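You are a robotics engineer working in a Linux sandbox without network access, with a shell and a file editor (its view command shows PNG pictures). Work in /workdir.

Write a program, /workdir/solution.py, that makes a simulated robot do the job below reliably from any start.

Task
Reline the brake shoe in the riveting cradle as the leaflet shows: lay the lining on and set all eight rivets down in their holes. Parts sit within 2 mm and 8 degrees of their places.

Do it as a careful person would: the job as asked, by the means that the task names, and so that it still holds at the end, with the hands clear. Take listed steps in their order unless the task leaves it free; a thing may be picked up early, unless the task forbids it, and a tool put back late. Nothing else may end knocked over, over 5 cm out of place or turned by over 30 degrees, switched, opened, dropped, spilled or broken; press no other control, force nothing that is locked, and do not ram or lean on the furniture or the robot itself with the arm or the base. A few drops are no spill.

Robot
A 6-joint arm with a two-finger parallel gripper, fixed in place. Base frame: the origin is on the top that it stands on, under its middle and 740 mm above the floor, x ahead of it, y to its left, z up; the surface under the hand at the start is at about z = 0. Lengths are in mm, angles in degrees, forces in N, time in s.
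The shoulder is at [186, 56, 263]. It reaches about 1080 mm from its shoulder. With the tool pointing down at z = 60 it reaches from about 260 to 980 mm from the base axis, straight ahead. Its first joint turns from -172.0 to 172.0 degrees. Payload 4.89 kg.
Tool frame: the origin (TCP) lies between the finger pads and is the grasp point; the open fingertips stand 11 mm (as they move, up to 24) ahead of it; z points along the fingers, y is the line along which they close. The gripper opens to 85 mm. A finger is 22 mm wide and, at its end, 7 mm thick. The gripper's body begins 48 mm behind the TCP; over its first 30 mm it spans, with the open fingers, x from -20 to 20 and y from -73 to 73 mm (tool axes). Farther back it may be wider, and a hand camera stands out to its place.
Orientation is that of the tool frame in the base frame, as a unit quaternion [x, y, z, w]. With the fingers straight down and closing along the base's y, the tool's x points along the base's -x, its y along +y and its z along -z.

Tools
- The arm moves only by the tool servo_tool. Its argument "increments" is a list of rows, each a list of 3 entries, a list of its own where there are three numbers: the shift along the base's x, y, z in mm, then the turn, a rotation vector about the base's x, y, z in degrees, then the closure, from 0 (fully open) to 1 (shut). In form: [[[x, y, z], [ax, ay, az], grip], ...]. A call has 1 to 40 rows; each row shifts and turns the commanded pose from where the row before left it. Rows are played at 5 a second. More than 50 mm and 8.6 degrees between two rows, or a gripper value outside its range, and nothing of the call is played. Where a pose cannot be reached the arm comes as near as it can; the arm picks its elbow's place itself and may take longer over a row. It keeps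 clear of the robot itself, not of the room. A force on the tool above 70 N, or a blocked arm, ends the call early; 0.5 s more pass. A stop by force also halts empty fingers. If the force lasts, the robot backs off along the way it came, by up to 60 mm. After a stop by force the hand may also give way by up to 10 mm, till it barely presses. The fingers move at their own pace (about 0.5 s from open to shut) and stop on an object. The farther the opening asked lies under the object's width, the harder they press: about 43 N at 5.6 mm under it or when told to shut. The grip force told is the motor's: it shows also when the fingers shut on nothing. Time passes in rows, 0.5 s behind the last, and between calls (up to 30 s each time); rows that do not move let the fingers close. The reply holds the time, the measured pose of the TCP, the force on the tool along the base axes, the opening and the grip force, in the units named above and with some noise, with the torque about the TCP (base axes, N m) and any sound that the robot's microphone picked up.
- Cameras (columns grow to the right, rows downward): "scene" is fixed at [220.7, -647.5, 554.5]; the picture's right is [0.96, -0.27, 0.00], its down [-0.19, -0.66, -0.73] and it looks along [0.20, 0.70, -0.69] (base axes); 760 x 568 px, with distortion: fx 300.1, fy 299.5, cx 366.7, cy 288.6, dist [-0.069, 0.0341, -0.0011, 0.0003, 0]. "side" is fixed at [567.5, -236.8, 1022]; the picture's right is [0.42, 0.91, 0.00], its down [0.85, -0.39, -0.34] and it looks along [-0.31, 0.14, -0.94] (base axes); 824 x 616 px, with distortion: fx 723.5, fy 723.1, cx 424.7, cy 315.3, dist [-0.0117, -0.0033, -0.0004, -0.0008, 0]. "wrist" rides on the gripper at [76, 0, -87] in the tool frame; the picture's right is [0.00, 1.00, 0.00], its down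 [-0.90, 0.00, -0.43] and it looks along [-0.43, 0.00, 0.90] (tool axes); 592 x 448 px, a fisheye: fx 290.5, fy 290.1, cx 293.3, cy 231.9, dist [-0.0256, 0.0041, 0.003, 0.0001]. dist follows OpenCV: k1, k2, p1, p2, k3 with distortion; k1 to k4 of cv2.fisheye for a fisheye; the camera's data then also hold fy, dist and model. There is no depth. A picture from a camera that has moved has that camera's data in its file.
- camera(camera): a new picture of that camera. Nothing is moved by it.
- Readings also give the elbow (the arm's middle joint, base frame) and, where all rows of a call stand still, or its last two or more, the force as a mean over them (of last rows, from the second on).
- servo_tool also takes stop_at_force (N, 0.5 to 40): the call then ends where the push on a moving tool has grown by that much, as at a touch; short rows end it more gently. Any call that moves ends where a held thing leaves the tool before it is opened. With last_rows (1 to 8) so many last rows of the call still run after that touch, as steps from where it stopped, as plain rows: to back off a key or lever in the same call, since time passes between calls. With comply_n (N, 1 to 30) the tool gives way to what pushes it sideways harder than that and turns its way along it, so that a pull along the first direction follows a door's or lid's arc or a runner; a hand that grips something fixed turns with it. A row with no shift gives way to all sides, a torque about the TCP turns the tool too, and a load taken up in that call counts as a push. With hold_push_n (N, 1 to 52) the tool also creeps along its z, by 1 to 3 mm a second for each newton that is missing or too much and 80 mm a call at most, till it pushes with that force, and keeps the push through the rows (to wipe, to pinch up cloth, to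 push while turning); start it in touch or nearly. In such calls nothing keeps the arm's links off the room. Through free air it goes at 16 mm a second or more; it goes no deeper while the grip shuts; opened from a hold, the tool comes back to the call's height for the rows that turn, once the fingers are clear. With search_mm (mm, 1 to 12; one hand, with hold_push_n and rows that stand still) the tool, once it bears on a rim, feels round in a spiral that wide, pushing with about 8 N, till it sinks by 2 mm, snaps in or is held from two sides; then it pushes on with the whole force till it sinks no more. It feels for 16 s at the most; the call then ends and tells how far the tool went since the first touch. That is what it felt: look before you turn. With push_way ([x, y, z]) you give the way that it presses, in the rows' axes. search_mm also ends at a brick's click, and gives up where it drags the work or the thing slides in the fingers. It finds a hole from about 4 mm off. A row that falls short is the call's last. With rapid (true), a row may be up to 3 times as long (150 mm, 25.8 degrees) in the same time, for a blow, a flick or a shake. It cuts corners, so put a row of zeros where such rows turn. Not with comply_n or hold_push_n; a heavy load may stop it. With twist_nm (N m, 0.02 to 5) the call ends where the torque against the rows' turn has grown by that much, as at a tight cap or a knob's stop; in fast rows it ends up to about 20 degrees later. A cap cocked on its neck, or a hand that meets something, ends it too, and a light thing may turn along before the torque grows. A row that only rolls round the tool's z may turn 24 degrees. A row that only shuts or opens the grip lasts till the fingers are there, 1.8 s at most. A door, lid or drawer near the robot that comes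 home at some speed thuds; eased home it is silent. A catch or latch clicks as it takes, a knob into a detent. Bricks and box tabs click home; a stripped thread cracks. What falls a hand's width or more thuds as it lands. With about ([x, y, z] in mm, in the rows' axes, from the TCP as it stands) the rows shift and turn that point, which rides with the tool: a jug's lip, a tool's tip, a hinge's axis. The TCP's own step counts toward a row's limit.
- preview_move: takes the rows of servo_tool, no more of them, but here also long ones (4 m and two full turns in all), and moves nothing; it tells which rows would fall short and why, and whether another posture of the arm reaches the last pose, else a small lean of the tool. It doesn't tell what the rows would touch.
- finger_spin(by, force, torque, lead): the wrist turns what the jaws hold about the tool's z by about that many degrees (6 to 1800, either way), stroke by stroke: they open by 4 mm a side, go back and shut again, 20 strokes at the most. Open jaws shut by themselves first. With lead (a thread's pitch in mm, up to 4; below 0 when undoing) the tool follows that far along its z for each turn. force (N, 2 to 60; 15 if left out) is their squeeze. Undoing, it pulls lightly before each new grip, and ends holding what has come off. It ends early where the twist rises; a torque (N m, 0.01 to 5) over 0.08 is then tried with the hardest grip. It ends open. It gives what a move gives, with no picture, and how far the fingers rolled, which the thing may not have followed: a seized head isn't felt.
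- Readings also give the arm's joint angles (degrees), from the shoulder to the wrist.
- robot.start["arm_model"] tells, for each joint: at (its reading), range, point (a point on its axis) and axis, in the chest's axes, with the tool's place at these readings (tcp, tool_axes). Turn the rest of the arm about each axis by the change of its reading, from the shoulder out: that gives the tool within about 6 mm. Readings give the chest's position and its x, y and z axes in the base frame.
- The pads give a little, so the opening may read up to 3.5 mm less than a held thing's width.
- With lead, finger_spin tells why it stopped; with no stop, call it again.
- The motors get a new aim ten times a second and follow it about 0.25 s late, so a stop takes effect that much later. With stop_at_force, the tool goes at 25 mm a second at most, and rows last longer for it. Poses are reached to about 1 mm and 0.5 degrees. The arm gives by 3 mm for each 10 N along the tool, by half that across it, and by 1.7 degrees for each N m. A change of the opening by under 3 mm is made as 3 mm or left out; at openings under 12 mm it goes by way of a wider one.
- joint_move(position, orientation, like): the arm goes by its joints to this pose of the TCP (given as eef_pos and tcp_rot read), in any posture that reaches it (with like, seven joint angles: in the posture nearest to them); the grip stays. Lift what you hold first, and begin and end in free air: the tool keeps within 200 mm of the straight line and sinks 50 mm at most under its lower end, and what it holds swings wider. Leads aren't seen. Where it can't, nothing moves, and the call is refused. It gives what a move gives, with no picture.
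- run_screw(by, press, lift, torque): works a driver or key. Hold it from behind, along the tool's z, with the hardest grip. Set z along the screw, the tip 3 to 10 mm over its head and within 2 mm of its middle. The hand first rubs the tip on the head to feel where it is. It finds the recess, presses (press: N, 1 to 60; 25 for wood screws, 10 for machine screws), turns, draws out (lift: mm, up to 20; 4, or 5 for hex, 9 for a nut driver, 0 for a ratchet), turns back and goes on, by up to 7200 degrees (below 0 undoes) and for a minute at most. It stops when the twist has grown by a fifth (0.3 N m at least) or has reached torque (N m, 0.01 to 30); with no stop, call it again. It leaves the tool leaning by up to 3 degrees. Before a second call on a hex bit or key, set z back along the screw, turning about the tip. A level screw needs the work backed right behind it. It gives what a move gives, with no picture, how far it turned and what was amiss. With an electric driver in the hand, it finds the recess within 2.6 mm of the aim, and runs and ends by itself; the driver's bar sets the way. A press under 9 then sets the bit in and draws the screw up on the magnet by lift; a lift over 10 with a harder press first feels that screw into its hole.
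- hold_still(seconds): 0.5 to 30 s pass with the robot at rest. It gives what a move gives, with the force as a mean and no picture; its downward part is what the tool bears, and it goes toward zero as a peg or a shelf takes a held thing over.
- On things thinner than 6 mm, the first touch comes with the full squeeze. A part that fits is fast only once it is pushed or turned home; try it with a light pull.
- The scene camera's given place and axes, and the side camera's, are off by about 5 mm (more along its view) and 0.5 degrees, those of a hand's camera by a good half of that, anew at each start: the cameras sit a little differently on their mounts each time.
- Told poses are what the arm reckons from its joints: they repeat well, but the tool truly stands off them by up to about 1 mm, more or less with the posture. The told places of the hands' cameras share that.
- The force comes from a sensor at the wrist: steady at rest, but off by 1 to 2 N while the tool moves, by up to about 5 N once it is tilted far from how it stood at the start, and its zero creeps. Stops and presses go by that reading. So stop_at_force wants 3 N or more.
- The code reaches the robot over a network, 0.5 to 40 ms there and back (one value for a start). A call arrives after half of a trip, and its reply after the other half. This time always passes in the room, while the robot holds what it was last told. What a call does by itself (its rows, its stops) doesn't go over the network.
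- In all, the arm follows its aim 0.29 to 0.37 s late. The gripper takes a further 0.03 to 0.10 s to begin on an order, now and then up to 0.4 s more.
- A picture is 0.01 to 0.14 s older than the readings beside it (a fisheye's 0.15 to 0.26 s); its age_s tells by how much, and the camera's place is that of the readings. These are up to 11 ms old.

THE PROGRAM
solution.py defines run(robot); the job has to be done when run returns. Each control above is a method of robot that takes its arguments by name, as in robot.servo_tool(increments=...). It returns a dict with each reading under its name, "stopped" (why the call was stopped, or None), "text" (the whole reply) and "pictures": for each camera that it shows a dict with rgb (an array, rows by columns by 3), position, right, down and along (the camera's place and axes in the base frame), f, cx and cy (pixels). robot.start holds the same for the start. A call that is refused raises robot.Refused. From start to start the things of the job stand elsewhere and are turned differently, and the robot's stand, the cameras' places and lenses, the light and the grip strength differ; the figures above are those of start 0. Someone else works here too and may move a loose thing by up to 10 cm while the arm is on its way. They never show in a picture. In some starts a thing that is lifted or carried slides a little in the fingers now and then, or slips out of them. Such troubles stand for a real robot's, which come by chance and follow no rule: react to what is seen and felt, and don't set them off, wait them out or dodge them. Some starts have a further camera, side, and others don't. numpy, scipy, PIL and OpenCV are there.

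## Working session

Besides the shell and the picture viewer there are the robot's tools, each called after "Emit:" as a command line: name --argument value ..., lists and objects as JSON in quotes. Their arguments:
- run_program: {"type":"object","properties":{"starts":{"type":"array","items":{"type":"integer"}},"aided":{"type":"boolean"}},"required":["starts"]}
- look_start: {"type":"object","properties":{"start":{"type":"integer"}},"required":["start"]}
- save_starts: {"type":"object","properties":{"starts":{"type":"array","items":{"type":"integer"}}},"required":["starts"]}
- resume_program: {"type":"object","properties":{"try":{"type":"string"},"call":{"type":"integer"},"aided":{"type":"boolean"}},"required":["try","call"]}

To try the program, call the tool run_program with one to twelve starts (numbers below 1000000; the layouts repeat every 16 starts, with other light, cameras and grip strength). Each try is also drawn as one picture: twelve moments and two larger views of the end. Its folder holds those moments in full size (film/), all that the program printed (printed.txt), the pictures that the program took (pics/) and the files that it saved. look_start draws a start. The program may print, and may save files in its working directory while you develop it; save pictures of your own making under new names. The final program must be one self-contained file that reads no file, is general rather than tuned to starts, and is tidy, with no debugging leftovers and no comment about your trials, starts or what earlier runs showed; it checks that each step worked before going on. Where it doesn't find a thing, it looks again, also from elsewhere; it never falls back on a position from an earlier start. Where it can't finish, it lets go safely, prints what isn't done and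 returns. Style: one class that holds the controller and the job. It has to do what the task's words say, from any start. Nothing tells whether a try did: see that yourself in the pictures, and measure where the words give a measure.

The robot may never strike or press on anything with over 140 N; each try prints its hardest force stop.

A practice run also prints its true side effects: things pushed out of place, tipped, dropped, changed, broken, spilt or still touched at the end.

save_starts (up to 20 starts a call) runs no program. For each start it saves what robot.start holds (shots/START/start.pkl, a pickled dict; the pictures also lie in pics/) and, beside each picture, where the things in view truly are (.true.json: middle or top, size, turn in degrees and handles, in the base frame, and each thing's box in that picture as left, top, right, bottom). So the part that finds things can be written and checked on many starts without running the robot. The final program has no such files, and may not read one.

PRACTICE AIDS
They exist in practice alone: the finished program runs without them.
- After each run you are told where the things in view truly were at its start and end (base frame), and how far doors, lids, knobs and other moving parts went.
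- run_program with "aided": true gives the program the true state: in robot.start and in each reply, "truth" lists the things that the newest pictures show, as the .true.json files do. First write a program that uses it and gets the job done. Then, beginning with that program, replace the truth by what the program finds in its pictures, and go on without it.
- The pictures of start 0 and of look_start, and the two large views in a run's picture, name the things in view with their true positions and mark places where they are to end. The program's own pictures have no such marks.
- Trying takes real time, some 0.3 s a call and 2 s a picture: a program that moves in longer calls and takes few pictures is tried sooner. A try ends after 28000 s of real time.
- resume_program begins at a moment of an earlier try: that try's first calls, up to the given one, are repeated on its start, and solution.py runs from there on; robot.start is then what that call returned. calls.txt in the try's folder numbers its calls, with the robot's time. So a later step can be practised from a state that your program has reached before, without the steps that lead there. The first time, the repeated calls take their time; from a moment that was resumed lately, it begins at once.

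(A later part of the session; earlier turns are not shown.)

Emit:
run_program --starts '[44,45,46,47,48,49,50,51,52,56,59,72]'

```text
start 44: the program ran to its end; ended at 322 s after 199 calls; force stops 0; side effects: none; picture: runs/028_start44/film.png
truly, at the start (base frame, mm): new brake lining middle [295.0, 185.0, 32.0], turned -90.0 degrees; brass rivet middle [179.0, -344.0, 10.0], turned 88.0 degrees; brass rivet middle [391.0, -350.0, 22.0], turned 92.0 degrees; brass rivet middle [198.0, -278.0, 10.0], turned -95.0 degrees; brass rivet middle [353.0, -326.0, 22.0], turned -89.0 degrees; brass rivet middle [197.0, -477.0, 10.0], turned -113.0 degrees; brass rivet middle [354.0, -372.0, 22.0], turned -89.0 degrees; brass rivet middle [265.0, -277.0, 22.0], turned -92.0 degrees; brass rivet middle [429.0, -300.0, 22.0], turned -13.0 degrees; relining leaflet middle [582.0, -84.0, 133.0], turned -90.0 degrees; riveting cradle middle [310.0, -75.0, 49.0], turned -90.0 degrees
truly, at the end (base frame, mm): new brake lining middle [309.0, -75.0, 89.0], turned -90.0 degrees; brass rivet middle [294.0, -149.0, 76.0], turned 103.0 degrees; brass rivet middle [325.0, -1.0, 76.0], turned 149.0 degrees; brass rivet middle [294.0, -100.0, 92.0], turned -56.0 degrees; brass rivet middle [325.0, -100.0, 92.0], turned -85.0 degrees; brass rivet middle [294.0, -49.0, 92.0], turned -77.0 degrees; brass rivet middle [326.0, -149.0, 76.0], turned -102.0 degrees; brass rivet middle [325.0, -49.0, 92.0], turned -60.0 degrees; brass rivet middle [294.0, -1.0, 76.0], turned 53.0 degrees; riveting cradle middle [310.0, -75.0, 49.0], turned -90.0 degrees; relining leaflet middle [582.0, -84.0, 133.0], turned -90.0 degrees; rivet board middle [349.0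, -350.0, 10.0], turned -89.0 degrees; lining board middle [315.0, 185.0, 6.0], turned -90.0 degrees

start 45: the program ran to its end; ended at 391 s after 260 calls; force stops 0; side effects: none; picture: runs/028_start45/film.png
truly, at the start (base frame, mm): new brake lining middle [289.0, 286.0, 32.0], turned -88.0 degrees; brass rivet middle [233.0, -239.0, 22.0], turned -115.0 degrees; brass rivet middle [399.0, -71.0, 10.0], turned 23.0 degrees; brass rivet middle [189.0, -294.0, 10.0], turned -157.0 degrees; brass rivet middle [320.0, -212.0, 22.0], turned -90.0 degrees; brass rivet middle [225.0, -106.0, 10.0], turned 38.0 degrees; brass rivet middle [320.0, -258.0, 22.0], turned -90.0 degrees; brass rivet middle [213.0, -33.0, 10.0], turned -143.0 degrees; brass rivet middle [357.0, -378.0, 10.0], turned 98.0 degrees; rivet board middle [315.0, -235.0, 10.0], turned -90.0 degrees
truly, at the end (base frame, mm): new brake lining middle [310.0, 25.0, 89.0], turned -90.0 degrees; brass rivet middle [326.0, -1.0, 92.0], turned -79.0 degrees; brass rivet middle [294.0, 50.0, 92.0], turned 10.0 degrees; brass rivet middle [326.0, 99.0, 77.0], turned 8.0 degrees; brass rivet middle [294.0, -1.0, 92.0], turned -101.0 degrees; brass rivet middle [326.0, 50.0, 92.0], turned 169.0 degrees; brass rivet middle [295.0, 99.0, 77.0], turned 53.0 degrees; brass rivet middle [294.0, -49.0, 76.0], turned -28.0 degrees; brass rivet middle [325.0, -49.0, 76.0], turned -170.0 degrees; riveting cradle middle [310.0, 25.0, 49.0], turned -90.0 degrees; rivet board middle [315.0, -235.0, 10.0], turned -90.0 degrees; relining leaflet middle [575.0, 21.0, 133.0], turned -91.0 degrees; lining board middle [309.0, 287.0, 6.0], turned -88.0 degrees

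start 46: the program ran to its end; ended at 346 s after 221 calls; force stops 0; side effects: none; picture: runs/028_start46/film.png
truly, at the start (base frame, mm): new brake lining middle [305.0, 297.0, 32.0], turned -93.0 degrees; brass rivet middle [227.0, -44.0, 10.0], turned -122.0 degrees; brass rivet middle [399.0, -30.0, 10.0], turned -152.0 degrees; brass rivet middle [266.0, -126.0, 10.0], turned 65.0 degrees; brass rivet middle [331.0, -224.0, 22.0], turned -99.0 degrees; brass rivet middle [213.0, -327.0, 22.0], turned -169.0 degrees; brass rivet middle [324.0, -270.0, 22.0], turned -99.0 degrees; brass rivet middle [254.0, -217.0, 22.0], turned 172.0 degrees; brass rivet middle [360.0, -274.0, 22.0], turned -25.0 degrees; rivet board middle [322.0, -246.0, 10.0], turned -99.0 degrees; riveting cradle middle [310.0, 25.0, 49.0], turned -90.0 degrees; relining leaflet middle [569.0, 39.0, 133.0], turned -93.0 degrees
truly, at the end (base frame, mm): new brake lining middle [310.0, 25.0, 89.0], turned -90.0 degrees; brass rivet middle [326.0, 51.0, 92.0], turned 176.0 degrees; brass rivet middle [294.0, 0.0, 92.0], turned 173.0 degrees; brass rivet middle [326.0, 0.0, 92.0], turned 63.0 degrees; brass rivet middle [294.0, 99.0, 76.0], turned -30.0 degrees; brass rivet middle [294.0, 51.0, 92.0], turned -124.0 degrees; brass rivet middle [294.0, -49.0, 77.0], turned -102.0 degrees; brass rivet middle [325.0, 99.0, 76.0], turned -126.0 degrees; brass rivet middle [326.0, -49.0, 77.0], turned -31.0 degrees; riveting cradle middle [310.0, 25.0, 49.0], turned -90.0 degrees; relining leaflet middle [569.0, 39.0, 133.0], turned -93.0 degrees; rivet board middle [322.0, -246.0, 10.0], turned -99.0 degrees; lining board middle [325.0, 296.0, 6.0], turned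 -93.0 degrees

start 47: the program ran to its end; ended at 339 s after 229 calls; force stops 0; side effects: none; picture: runs/028_start47/film.png
truly, at the start (base frame, mm): new brake lining middle [291.0, 215.0, 32.0], turned -94.0 degrees; brass rivet middle [219.0, -109.0, 10.0], turned 0.0 degrees; brass rivet middle [416.0, -166.0, 10.0], turned -67.0 degrees; brass rivet middle [221.0, -339.0, 22.0], turned 175.0 degrees; brass rivet middle [320.0, -312.0, 22.0], turned -90.0 degrees; brass rivet middle [220.0, -425.0, 22.0], turned 171.0 degrees; brass rivet middle [320.0, -358.0, 22.0], turned -90.0 degrees; brass rivet middle [217.0, -462.0, 10.0], turned 46.0 degrees; brass rivet middle [356.0, -224.0, 10.0], turned 10.0 degrees; rivet board middle [315.0, -335.0, 10.0], turned -90.0 degrees
truly, at the end (base frame, mm): new brake lining middle [310.0, -75.0, 89.0], turned -90.0 degrees; brass rivet middle [326.0, -49.0, 92.0], turned -13.0 degrees; brass rivet middle [294.0, -101.0, 92.0], turned -54.0 degrees; brass rivet middle [326.0, -1.0, 76.0], turned -102.0 degrees; brass rivet middle [325.0, -101.0, 92.0], turned -90.0 degrees; brass rivet middle [326.0, -149.0, 76.0], turned 170.0 degrees; brass rivet middle [294.0, -149.0, 76.0], turned -103.0 degrees; brass rivet middle [294.0, -49.0, 92.0], turned 80.0 degrees; brass rivet middle [294.0, -1.0, 77.0], turned 95.0 degrees; riveting cradle middle [310.0, -75.0, 49.0], turned -90.0 degrees; relining leaflet middle [548.0, -82.0, 133.0], turned -89.0 degrees; rivet board middle [315.0, -335.0, 10.0], turned -90.0 degrees; lining board middle [311.0, 213.0, 6.0], turned -94.0 degrees

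start 48: the program ran to its end; ended at 372 s after 244 calls; force stops 0; side effects: none; picture: runs/028_start48/film.png
truly, at the start (base frame, mm): new brake lining middle [286.0, 213.0, 32.0], turned -98.0 degrees; brass rivet middle [225.0, -30.0, 10.0], turned -107.0 degrees; brass rivet middle [396.0, -188.0, 10.0], turned 53.0 degrees; brass rivet middle [281.0, -229.0, 22.0], turned -98.0 degrees; brass rivet middle [348.0, -305.0, 22.0], turned -90.0 degrees; brass rivet middle [167.0, -301.0, 10.0], turned -59.0 degrees; brass rivet middle [348.0, -351.0, 22.0], turned -90.0 degrees; brass rivet middle [252.0, -377.0, 22.0], turned -80.0 degrees; brass rivet middle [427.0, -420.0, 22.0], turned 135.0 degrees; rivet board middle [343.0, -328.0, 10.0], turned -90.0 degrees
truly, at the end (base frame, mm): new brake lining middle [309.0, -74.0, 89.0], turned -90.0 degrees; brass rivet middle [325.0, -49.0, 92.0], turned -45.0 degrees; brass rivet middle [294.0, -100.0, 92.0], turned 34.0 degrees; brass rivet middle [326.0, -100.0, 92.0], turned -101.0 degrees; brass rivet middle [294.0, -1.0, 76.0], turned -53.0 degrees; brass rivet middle [325.0, -1.0, 76.0], turned 11.0 degrees; brass rivet middle [294.0, -149.0, 77.0], turned -102.0 degrees; brass rivet middle [294.0, -49.0, 92.0], turned -34.0 degrees; brass rivet middle [325.0, -148.0, 77.0], turned 98.0 degrees; riveting cradle middle [310.0, -75.0, 49.0], turned -90.0 degrees; rivet board middle [343.0, -328.0, 10.0], turned -90.0 degrees; relining leaflet middle [571.0, -56.0, 133.0], turned -92.0 degrees; lining board middle [306.0, 210.0, 6.0], turned -98.0 degrees

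start 49: the program ran to its end; ended at 313 s after 207 calls; force stops 0; side effects: none; picture: runs/028_start49/film.png
truly, at the start (base frame, mm): new brake lining middle [305.0, 244.0, 32.0], turned -83.0 degrees; brass rivet middle [226.0, -244.0, 22.0], turned -47.0 degrees; brass rivet middle [419.0, 35.0, 10.0], turned -69.0 degrees; brass rivet middle [260.0, -400.0, 22.0], turned -161.0 degrees; brass rivet middle [330.0, -275.0, 22.0], turned -81.0 degrees; brass rivet middle [209.0, -93.0, 10.0], turned 3.0 degrees; brass rivet middle [337.0, -320.0, 22.0], turned -81.0 degrees; brass rivet middle [185.0, -226.0, 10.0], turned 51.0 degrees; brass rivet middle [375.0, -288.0, 22.0], turned -79.0 degrees; rivet board middle [329.0, -298.0, 10.0], turned -81.0 degrees; riveting cradle middle [310.0, -25.0, 49.0], turned -90.0 degrees; relining leaflet middle [569.0, -15.0, 133.0], turned -93.0 degrees
truly, at the end (base frame, mm): new brake lining middle [311.0, -24.0, 89.0], turned -90.0 degrees; brass rivet middle [326.0, -50.0, 92.0], turned -9.0 degrees; brass rivet middle [326.0, 1.0, 92.0], turned -63.0 degrees; brass rivet middle [294.0, 1.0, 92.0], turned -101.0 degrees; brass rivet middle [295.0, 49.0, 76.0], turned -31.0 degrees; brass rivet middle [295.0, -50.0, 92.0], turned 56.0 degrees; brass rivet middle [326.0, -99.0, 77.0], turned -56.0 degrees; brass rivet middle [326.0, 49.0, 76.0], turned -126.0 degrees; brass rivet middle [295.0, -99.0, 77.0], turned -56.0 degrees; riveting cradle middle [310.0, -25.0, 49.0], turned -90.0 degrees; relining leaflet middle [569.0, -15.0, 133.0], turned -93.0 degrees; rivet board middle [329.0, -298.0, 10.0], turned -81.0 degrees; lining board middle [325.0, 246.0, 6.0], turned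 -83.0 degrees

start 50: the program ran to its end; ended at 365 s after 237 calls; force stops 0; side effects: none; picture: runs/028_start50/film.png
truly, at the start (base frame, mm): new brake lining middle [301.0, 198.0, 32.0], turned -88.0 degrees; brass rivet middle [212.0, -173.0, 10.0], turned -42.0 degrees; brass rivet middle [419.0, -26.0, 10.0], turned -26.0 degrees; brass rivet middle [169.0, -348.0, 10.0], turned -131.0 degrees; brass rivet middle [328.0, -327.0, 22.0], turned -86.0 degrees; brass rivet middle [259.0, -469.0, 10.0], turned -105.0 degrees; brass rivet middle [332.0, -373.0, 22.0], turned -86.0 degrees; brass rivet middle [238.0, -395.0, 22.0], turned 20.0 degrees; brass rivet middle [393.0, -188.0, 10.0], turned -117.0 degrees; relining leaflet middle [560.0, -48.0, 133.0], turned -90.0 degrees; lining board middle [321.0, 199.0, 6.0], turned -88.0 degrees; riveting cradle middle [310.0, -75.0, 49.0], turned -90.0 degrees
truly, at the end (base frame, mm): new brake lining middle [310.0, -75.0, 89.0], turned -90.0 degrees; brass rivet middle [326.0, -101.0, 92.0], turned -42.0 degrees; brass rivet middle [326.0, -50.0, 92.0], turned -40.0 degrees; brass rivet middle [326.0, -1.0, 76.0], turned -149.0 degrees; brass rivet middle [294.0, -1.0, 76.0], turned 17.0 degrees; brass rivet middle [294.0, -50.0, 92.0], turned -49.0 degrees; brass rivet middle [294.0, -149.0, 76.0], turned -78.0 degrees; brass rivet middle [326.0, -149.0, 76.0], turned 103.0 degrees; brass rivet middle [294.0, -100.0, 92.0], turned -145.0 degrees; riveting cradle middle [310.0, -75.0, 49.0], turned -90.0 degrees; relining leaflet middle [560.0, -48.0, 133.0], turned -90.0 degrees; rivet board middle [325.0, -350.0, 10.0], turned -86.0 degrees; lining board middle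 [321.0, 199.0, 6.0], turned -88.0 degrees

start 51: the program ran to its end; ended at 334 s after 217 calls; force stops 0; side effects: none; picture: runs/028_start51/film.png
truly, at the start (base frame, mm): new brake lining middle [293.0, 307.0, 32.0], turned -98.0 degrees; brass rivet middle [256.0, -127.0, 6.0], turned 170.0 degrees; brass rivet middle [392.0, 155.0, 10.0], turned -168.0 degrees; brass rivet middle [224.0, -53.0, 10.0], turned 32.0 degrees; brass rivet middle [332.0, -218.0, 22.0], turned -90.0 degrees; brass rivet middle [168.0, -317.0, 10.0], turned 104.0 degrees; brass rivet middle [332.0, -264.0, 22.0], turned -90.0 degrees; brass rivet middle [252.0, -345.0, 10.0], turned -135.0 degrees; brass rivet middle [409.0, -174.0, 22.0], turned 101.0 degrees; lining board middle [313.0, 304.0, 6.0], turned -98.0 degrees; relining leaflet middle [552.0, 62.0, 133.0], turned -89.0 degrees
truly, at the end (base frame, mm): new brake lining middle [309.0, 26.0, 89.0], turned -90.0 degrees; brass rivet middle [294.0, 99.0, 76.0], turned -149.0 degrees; brass rivet middle [326.0, 51.0, 92.0], turned 169.0 degrees; brass rivet middle [294.0, 0.0, 92.0], turned 147.0 degrees; brass rivet middle [325.0, 99.0, 76.0], turned -30.0 degrees; brass rivet middle [294.0, -49.0, 77.0], turned 102.0 degrees; brass rivet middle [325.0, -49.0, 77.0], turned -87.0 degrees; brass rivet middle [294.0, 51.0, 92.0], turned -93.0 degrees; brass rivet middle [325.0, 0.0, 92.0], turned 103.0 degrees; riveting cradle middle [310.0, 25.0, 49.0], turned -90.0 degrees; relining leaflet middle [552.0, 62.0, 133.0], turned -89.0 degrees; rivet board middle [327.0, -241.0, 10.0], turned -90.0 degrees; lining board middle [313.0, 304.0, 6.0], turned -98.0 degrees

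start 52: the program ran to its end; ended at 311 s after 202 calls; force stops 0; side effects: none; picture: runs/028_start52/film.png
truly, at the start (base frame, mm): new brake lining middle [287.0, 291.0, 32.0], turned -91.0 degrees; brass rivet middle [263.0, -330.0, 22.0], turned 175.0 degrees; brass rivet middle [399.0, -258.0, 22.0], turned 79.0 degrees; brass rivet middle [183.0, -297.0, 10.0], turned 118.0 degrees; brass rivet middle [342.0, -212.0, 22.0], turned -93.0 degrees; brass rivet middle [190.0, -222.0, 10.0], turned -162.0 degrees; brass rivet middle [340.0, -258.0, 22.0], turned -93.0 degrees; brass rivet middle [292.0, -378.0, 10.0], turned -53.0 degrees; brass rivet middle [414.0, -350.0, 6.0], turned 8.0 degrees; relining leaflet middle [562.0, 49.0, 133.0], turned -88.0 degrees; riveting cradle middle [310.0, 25.0, 49.0], turned -90.0 degrees; lining board middle [307.0, 290.0, 6.0], turned -91.0 degrees
truly, at the end (base frame, mm): new brake lining middle [309.0, 25.0, 89.0], turned -90.0 degrees; brass rivet middle [294.0, -49.0, 76.0], turned 167.0 degrees; brass rivet middle [294.0, 99.0, 76.0], turned 102.0 degrees; brass rivet middle [326.0, 99.0, 76.0], turned -170.0 degrees; brass rivet middle [326.0, 51.0, 92.0], turned 11.0 degrees; brass rivet middle [294.0, 0.0, 92.0], turned -167.0 degrees; brass rivet middle [326.0, 0.0, 92.0], turned -49.0 degrees; brass rivet middle [294.0, 51.0, 92.0], turned -55.0 degrees; brass rivet middle [325.0, -49.0, 76.0], turned 34.0 degrees; riveting cradle middle [310.0, 25.0, 49.0], turned -90.0 degrees; relining leaflet middle [562.0, 49.0, 133.0], turned -88.0 degrees; rivet board middle [336.0, -234.0, 10.0], turned -93.0 degrees; lining board middle [307.0, 291.0, 6.0], turned -91.0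 degrees

start 56: the program ran to its end; ended at 322 s after 204 calls; force stops 0; side effects: none; picture: runs/028_start56/film.png
truly, at the start (base frame, mm): new brake lining middle [300.0, 189.0, 32.0], turned -95.0 degrees; brass rivet middle [202.0, -404.0, 6.0], turned -90.0 degrees; brass rivet middle [341.0, -240.0, 22.0], turned 78.0 degrees; brass rivet middle [239.0, -457.0, 10.0], turned -71.0 degrees; brass rivet middle [320.0, -312.0, 22.0], turned -90.0 degrees; brass rivet middle [192.0, -454.0, 10.0], turned -143.0 degrees; brass rivet middle [320.0, -358.0, 22.0], turned -90.0 degrees; brass rivet middle [299.0, -466.0, 10.0], turned 95.0 degrees; brass rivet middle [391.0, -229.0, 10.0], turned 128.0 degrees; relining leaflet middle [563.0, -41.0, 133.0], turned -93.0 degrees; rivet board middle [315.0, -335.0, 10.0], turned -90.0 degrees; riveting cradle middle [310.0, -75.0, 49.0], turned -90.0 degrees
truly, at the end (base frame, mm): new brake lining middle [310.0, -76.0, 89.0], turned -90.0 degrees; brass rivet middle [295.0, -1.0, 77.0], turned 166.0 degrees; brass rivet middle [326.0, -50.0, 92.0], turned 124.0 degrees; brass rivet middle [295.0, -149.0, 76.0], turned -84.0 degrees; brass rivet middle [326.0, -101.0, 92.0], turned -56.0 degrees; brass rivet middle [326.0, -149.0, 76.0], turned -111.0 degrees; brass rivet middle [326.0, -1.0, 77.0], turned -102.0 degrees; brass rivet middle [294.0, -50.0, 92.0], turned 124.0 degrees; brass rivet middle [295.0, -101.0, 92.0], turned 114.0 degrees; riveting cradle middle [310.0, -75.0, 49.0], turned -90.0 degrees; rivet board middle [315.0, -335.0, 10.0], turned -90.0 degrees; relining leaflet middle [563.0, -41.0, 133.0], turned -93.0 degrees; lining board middle [320.0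, 187.0, 6.0], turned -95.0 degrees

start 59: the program ran to its end; ended at 312 s after 199 calls; force stops 0; side effects: none; picture: runs/028_start59/film.png
truly, at the start (base frame, mm): new brake lining middle [53.0, 356.0, 32.0], turned -45.0 degrees; brass rivet middle [195.0, 109.0, 10.0], turned 122.0 degrees; brass rivet middle [576.0, -66.0, 10.0], turned 143.0 degrees; brass rivet middle [532.0, -102.0, 22.0], turned -16.0 degrees; brass rivet middle [474.0, 14.0, 22.0], turned -41.0 degrees; brass rivet middle [433.0, -72.0, 22.0], turned -133.0 degrees; brass rivet middle [508.0, -16.0, 22.0], turned -41.0 degrees; brass rivet middle [460.0, -124.0, 10.0], turned -52.0 degrees; brass rivet middle [505.0, 111.0, 22.0], turned -52.0 degrees; rivet board middle [488.0, -4.0, 10.0], turned -41.0 degrees
truly, at the end (base frame, mm): new brake lining middle [272.0, 167.0, 89.0], turned -45.0 degrees; brass rivet middle [265.0, 196.0, 92.0], turned -169.0 degrees; brass rivet middle [336.0, 126.0, 77.0], turned -152.0 degrees; brass rivet middle [243.0, 173.0, 92.0], turned -8.0 degrees; brass rivet middle [301.0, 160.0, 92.0], turned -29.0 degrees; brass rivet middle [209.0, 208.0, 76.0], turned -32.0 degrees; brass rivet middle [231.0, 230.0, 76.0], turned 70.0 degrees; brass rivet middle [313.0, 103.0, 77.0], turned -11.0 degrees; brass rivet middle [279.0, 137.0, 92.0], turned -79.0 degrees; riveting cradle middle [272.0, 166.0, 49.0], turned -45.0 degrees; relining leaflet middle [435.0, 384.0, 133.0], turned -45.0 degrees; rivet board middle [488.0, -4.0, 10.0], turned -41.0 degrees; lining board middle [67.0, 370.0, 6.0], turned -45.0 degrees

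start 72: the program ran to its end; ended at 385 s after 254 calls; force stops 0; side effects: none; picture: runs/028_start72/film.png
truly, at the start (base frame, mm): new brake lining middle [300.0, 189.0, 32.0], turned -95.0 degrees; brass rivet middle [202.0, -404.0, 6.0], turned -90.0 degrees; brass rivet middle [341.0, -240.0, 22.0], turned 78.0 degrees; brass rivet middle [239.0, -457.0, 10.0], turned -71.0 degrees; brass rivet middle [320.0, -312.0, 22.0], turned -90.0 degrees; brass rivet middle [192.0, -454.0, 10.0], turned -143.0 degrees; brass rivet middle [320.0, -358.0, 22.0], turned -90.0 degrees; brass rivet middle [299.0, -466.0, 10.0], turned 95.0 degrees; brass rivet middle [391.0, -229.0, 10.0], turned 128.0 degrees; rivet board middle [315.0, -335.0, 10.0], turned -90.0 degrees
truly, at the end (base frame, mm): new brake lining middle [309.0, -75.0, 89.0], turned -90.0 degrees; brass rivet middle [294.0, -1.0, 76.0], turned 170.0 degrees; brass rivet middle [326.0, -49.0, 92.0], turned 126.0 degrees; brass rivet middle [294.0, -149.0, 76.0], turned -28.0 degrees; brass rivet middle [325.0, -100.0, 92.0], turned -101.0 degrees; brass rivet middle [326.0, -149.0, 76.0], turned -10.0 degrees; brass rivet middle [326.0, -1.0, 76.0], turned -78.0 degrees; brass rivet middle [294.0, -49.0, 92.0], turned 98.0 degrees; brass rivet middle [294.0, -100.0, 92.0], turned 124.0 degrees; riveting cradle middle [310.0, -75.0, 49.0], turned -90.0 degrees; relining leaflet middle [563.0, -41.0, 133.0], turned -93.0 degrees; rivet board middle [315.0, -335.0, 10.0], turned -90.0 degrees; lining board middle [320.0, 187.0, 6.0], turned -95.0 degrees
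```

```bash
cd /workdir; python3 summ.py 28 700 | sed -E 's/off\[[^]]*\]//'
```

```text
start44  f L:4.5,-1.1  f f s0d16:0.9 s1d16:0.3 s2d16:0.2 s3d16:0.7 s4d16:-0.1 s5d16:6.9,2.9,4.1,2.3 f s6d16:-0.4 s7d16:-0.1 | 322s cpu20
start45  f L:6.2,-0.1  f f <c74#16 a part slipped out of the fingers> s0d16:0.5 <c101#23 a rivet is not as it was seen> s1d16:-0.1 s2d16:-0.1 s3d16:0.1 s4d16:0.3 s5d16:0.5r s6d15:7.5,7.2,2.1 [#49 held 0.00 [-0.0 0.0 0.0][-0.0 0.0 0.0]] ASIDE <c228#49 a rivet had to be put down again> s7d15:5.8,-0.1 | 391s cpu36
start46  f <c25#5 a part slipped out of the fingers> f f L:8.1,-0.1  f f s0d16:4.7,7.8,0.1 s1d15:0.1 s2d16:-0.3 s3d16:0.5 s4d16:6.7,9.1,1.4 s5d16:-0.3 s6d16:-0.3 s7d16:0.5 | 346s cpu21
start47  f L:5.2,-0.3  f f s0d16:3.6,7.0,7.7,6.4,6.6,-0.1 s1d16:-0.0 s2d16:0.5 <c123#25 a rivet is not as it was seen> s3d16:-0.0 f s4d15:-0.4 again#36:seated s5d16:0.2 s6d16:0.6 s7d16:6.9,7.2,8.9,8.3,0.1 | 339s cpu25
start48  f L:-0.1  f f s0d16:-0.2 s1d15:0.3 s2d16:-0.3 s3d16:-0.4 s4d16:7.2,9.2,3.9,8.0,7.9,9.3,1.1 s5d16:-0.2 f s6d16:6.9,8.9,4.7,7.7,7.0,9.3,9.1,7.0,7.2 <c197#35 a rivet does not go into its hole> s6d16:0.8 s7d16:6.4,4.0,7.0,8.4,1.0 | 372s cpu21
start49  f L:3.9,-1.4  f f s0d16:4.5,3.0,3.5,3.0,2.6 again#19:other PRESS1.0 s1d16:0.2 s2d15:-0.0 s3d16:0.3 s4d16:0.2 s5d16:0.8 s6d16:0.0 s7d16:0.3 | 313s cpu20
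start50  f L:5.3,0.1  f f s0d16:0.8 s1d16:0.8 s2d16:0.5 s3d16:0.0 s4d16:-0.5 <c149#31 a part slipped out of the fingers> ASIDE <c175#37 a rivet had to be put down again> f s5d15:0.1 s6d16:0.2 s7d16:0.9 | 364s cpu41
start51  f L:0.2  f f s0d16:0.3 s1d16:-0.0 s2d15:2.6,0.3 s3d16:-0.4 f s4d16:0.1 again#35:seated s5d16:7.0,8.9,4.0,7.3,0.3 s6d16:0.5 s7d16:-0.0 | 334s cpu29
start52  f L:7.0,0.1  f f s0d16:0.5 s1d16:0.2 s2d16:-0.1 s3d16:-0.4 s4d16:0.1 s5d16:0.0 s6d16:0.8 s7d15:6.3,0.7 | 311s cpu23
start56  f L:-0.0  f f s0d16:0.1 s1d16:-0.4 s2d16:0.3 s3d16:0.4 s4d15:0.1 s5d16:0.6 f s6d16:-0.0 s7d16:6.0,0.3 | 322s cpu22
start59  f L:0.4  f f s0d16:0.1r s1d15:1.8 s2d16:0.4 s3d16:4.5,7.5,7.4,6.8,0.9 s4d16:-0.3 s5d16:0.3 s6d16:-0.1 s7d16:0.4 | 312s cpu20
start72  f L:7.7,0.1  f f s0d16:6.6,7.2,-0.4 s1d16:4.1,7.1,0.1 s2d16:-0.6 s3d16:4.6,7.6,7.8,7.4,8.0,7.5,7.7,9.4,7.6 <c147#26 a rivet does not go into its hole> s3d16:0.2 f s4d15:0.7 s5d16:0.7 s6d16:0.4 <c224#44 a rivet is not as it was seen> s7d15:0.1 | 385s cpu29
```

View /workdir/runs/028_start72/film.png

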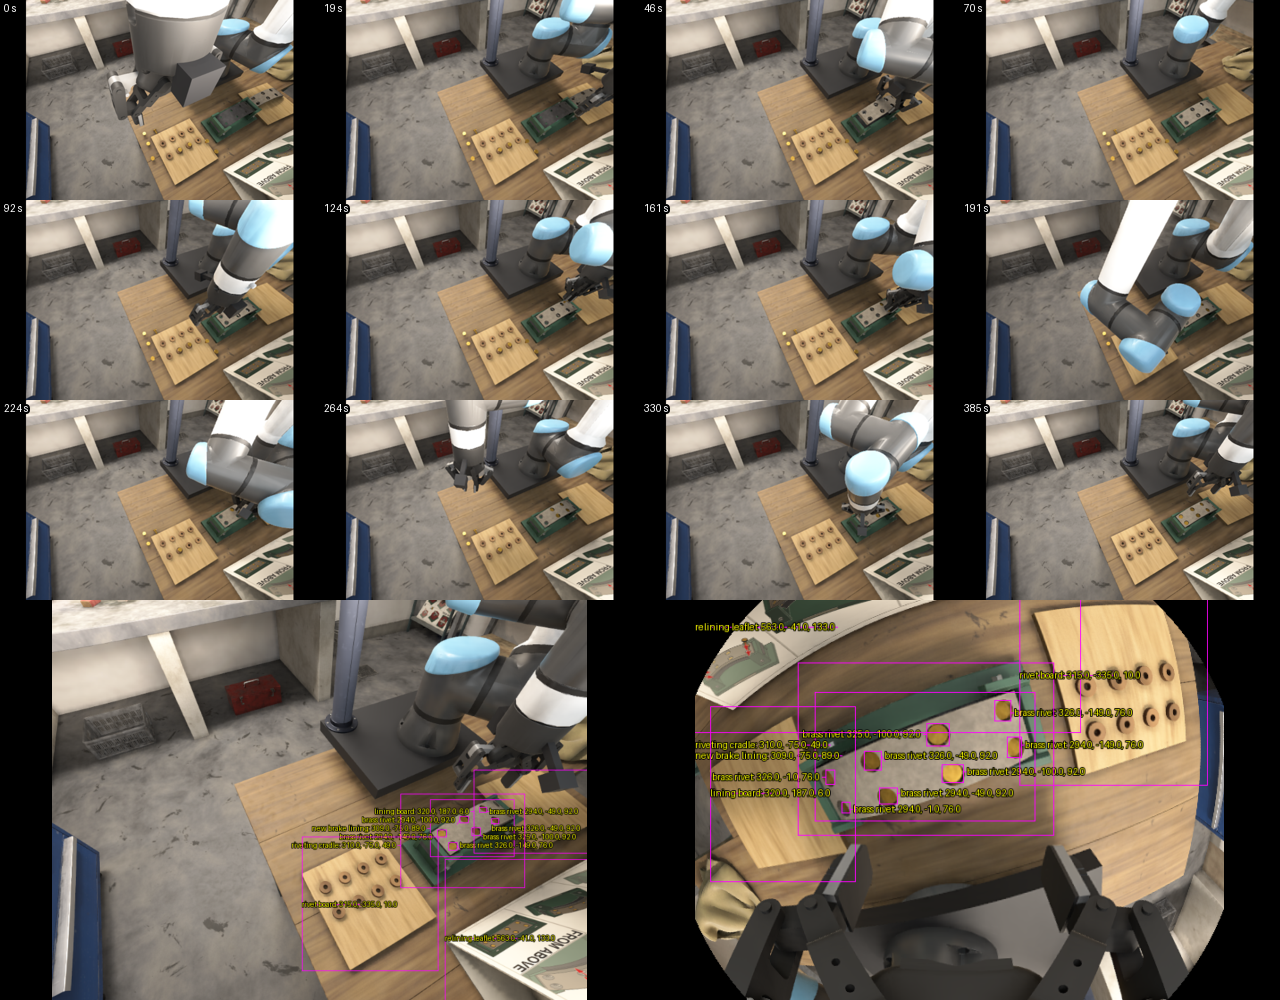

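```bash
cd /workdir && ls && wc -l parts/*.py && cat build.sh && cat final.py && cat exp/e8.py
```

```text
__pycache__
build.sh
chk.py
data.py
debug_tail.py
dev.py
ed.py
exp
fake.py
final.py
fit0.py
geo.py
kin.py
lib.py
mont.py
mounts.pkl
mounts2.pkl
parts
parts_v1
parts_v2
parts_v3
parts_v4
parts_v5
parts_v6
pics
prev.pkl
rep.sh
runs
rv.py
shots
solution.py
start0
summ.py
t1.py
t10.py
t11.py
t12.py
t13.py
t14.py
t2.py
t3.py
t4.py
t5.py
t6.py
t7.py
t8.py
t9.py
t_bundle.py
t_close.py
t_dims.py
t_locate.py
t_prof.py
t_riv.py
t_seat.py
v
x0.npy
zoom.py
  250 parts/a_head.py
   99 parts/b_view.py
  171 parts/c_fit.py
  175 parts/d_models.py
  197 parts/e_rivets.py
   85 parts/f_grips.py
  232 parts/m_motion.py
  204 parts/n_look.py
  421 parts/o_job.py
 1834 total
#!/bin/bash
cd /workdir; cat parts/[a-z]_*.py debug_tail.py > solution.py; python3 -m py_compile solution.py && wc -l solution.py
"""build the program without its development notes"""
import ast,glob,re,sys
src=''.join(open(f).read() for f in sorted(glob.glob('/workdir/parts/[a-z]_*.py')))
drop=set()
for n in ast.walk(ast.parse(src)):
    if isinstance(n,ast.Expr) and isinstance(n.value,ast.Call) and getattr(n.value.func,'id','') in('note','note_truth') or isinstance(n,ast.Assign) and ast.unparse(n.targets[0]) in('self.cost','hole_shows.last'):
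        drop|=set(range(n.lineno,n.end_lineno+1))
out=''.join(l for i,l in enumerate(src.splitlines(True),1) if i not in drop)
tree=ast.parse(out); open(sys.argv[1],'w').write(out)
loads={n.id for n in ast.walk(tree) if isinstance(n,ast.Name) and isinstance(n.ctx,ast.Load)}|{n.attr for n in ast.walk(tree) if isinstance(n,ast.Attribute) and isinstance(n.ctx,ast.Load)}
for n in ast.walk(tree):
    if isinstance(n,(ast.FunctionDef,ast.ClassDef)) and n.name not in loads and not n.name.startswith('__'): print('unused def',n.name)
    if isinstance(n,ast.alias) and (n.asname or n.name) not in loads: print('unused import',n.name)
    if isinstance(n,ast.Attribute) and isinstance(n.ctx,ast.Store) and n.attr not in loads: print('unused attr',n.attr)
    if isinstance(n,ast.FunctionDef):
        L={m.id for m in ast.walk(n) if isinstance(m,ast.Name) and isinstance(m.ctx,ast.Load)}
        for m in ast.walk(n):
            if isinstance(m,ast.Name) and isinstance(m.ctx,ast.Store) and m.id not in L and m.id!='_': print('unused local',n.name,m.id)
        for a in n.args.args:
            if a.arg not in L and a.arg!='self': print('unused arg',n.name,a.arg)
for n in tree.body:
    if isinstance(n,ast.Assign):
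        for m in ast.walk(n.targets[0]):
            if isinstance(m,ast.Name) and m.id not in loads: print('unused const',m.id)
for i,l in enumerate(out.splitlines(),1):
    if len(l)>100: print('long',i,len(l),l.strip()[:50])
print(len(out.splitlines()),'lines')

# rivets dropped on their way
_play3=Reliner.play; _ST={'n':0,'held':None,'rng':None}
def _play4(self,poses,*a,**k):
    if _ST['rng'] is None: _ST['rng']=np.random.default_rng(int(abs(self.robot.start['eef_pos'][0]*SEED+self.robot.start['pictures']['wrist']['f']*1000))); _ST['which']=set(_ST['rng'].choice(10,4,replace=False))
    if self.held and self.held.is_rivet() and self.held is not _ST['held'] and len(poses)>4 and np.linalg.norm(poses[-1][:2,3]-self.aim[:2,3])>50:
        _ST['held']=self.held; _ST['n']+=1
        if _ST['n']-1 in _ST['which']:
            P=list(poses); n=int(_ST['rng'].uniform(0,1)*len(P))
            while n>35: _play3(self,P[:30],rest=0); P=P[30:]; n-=30
            P=(P+[P[-1]]*3)[:n+3]; rows=self.rows(P)
            for r in rows[n:]: r[2]=0.65
            self.reading=self.robot.servo_tool(increments=rows); self.aim=self.pose()
            note('DROP',carry(inverse(self.cradle),P[n+1][:3,3])+(0,0,98))
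            held=self.held; self.held=None; _play3(self,[self.aim],rest=3); self.held=held
            return _play3(self,[self.aim],rest=1)
    return _play3(self,poses,*a,**k)
Reliner.play=_play4
_sn=Reliner.search_near
def _sn2(self,p):
    _sn(self,p); T=_VIEWS[-1][4] or []
    for t in T:
        if t['name'].endswith('rivet') and t['tilt']>35 or t['name'].endswith('rivet') and t['centre'][2]>30 and t['centre'][2] not in (92,76,77): note('TRUE',carry(inverse(self.cradle),t['centre'])+(0,0,98),t['tilt'],'found',min([np.linalg.norm(carry(r.pose,(0,0,-10.5))-t['centre']) for r in self.rivets]+[99]))
Reliner.search_near=_sn2
```

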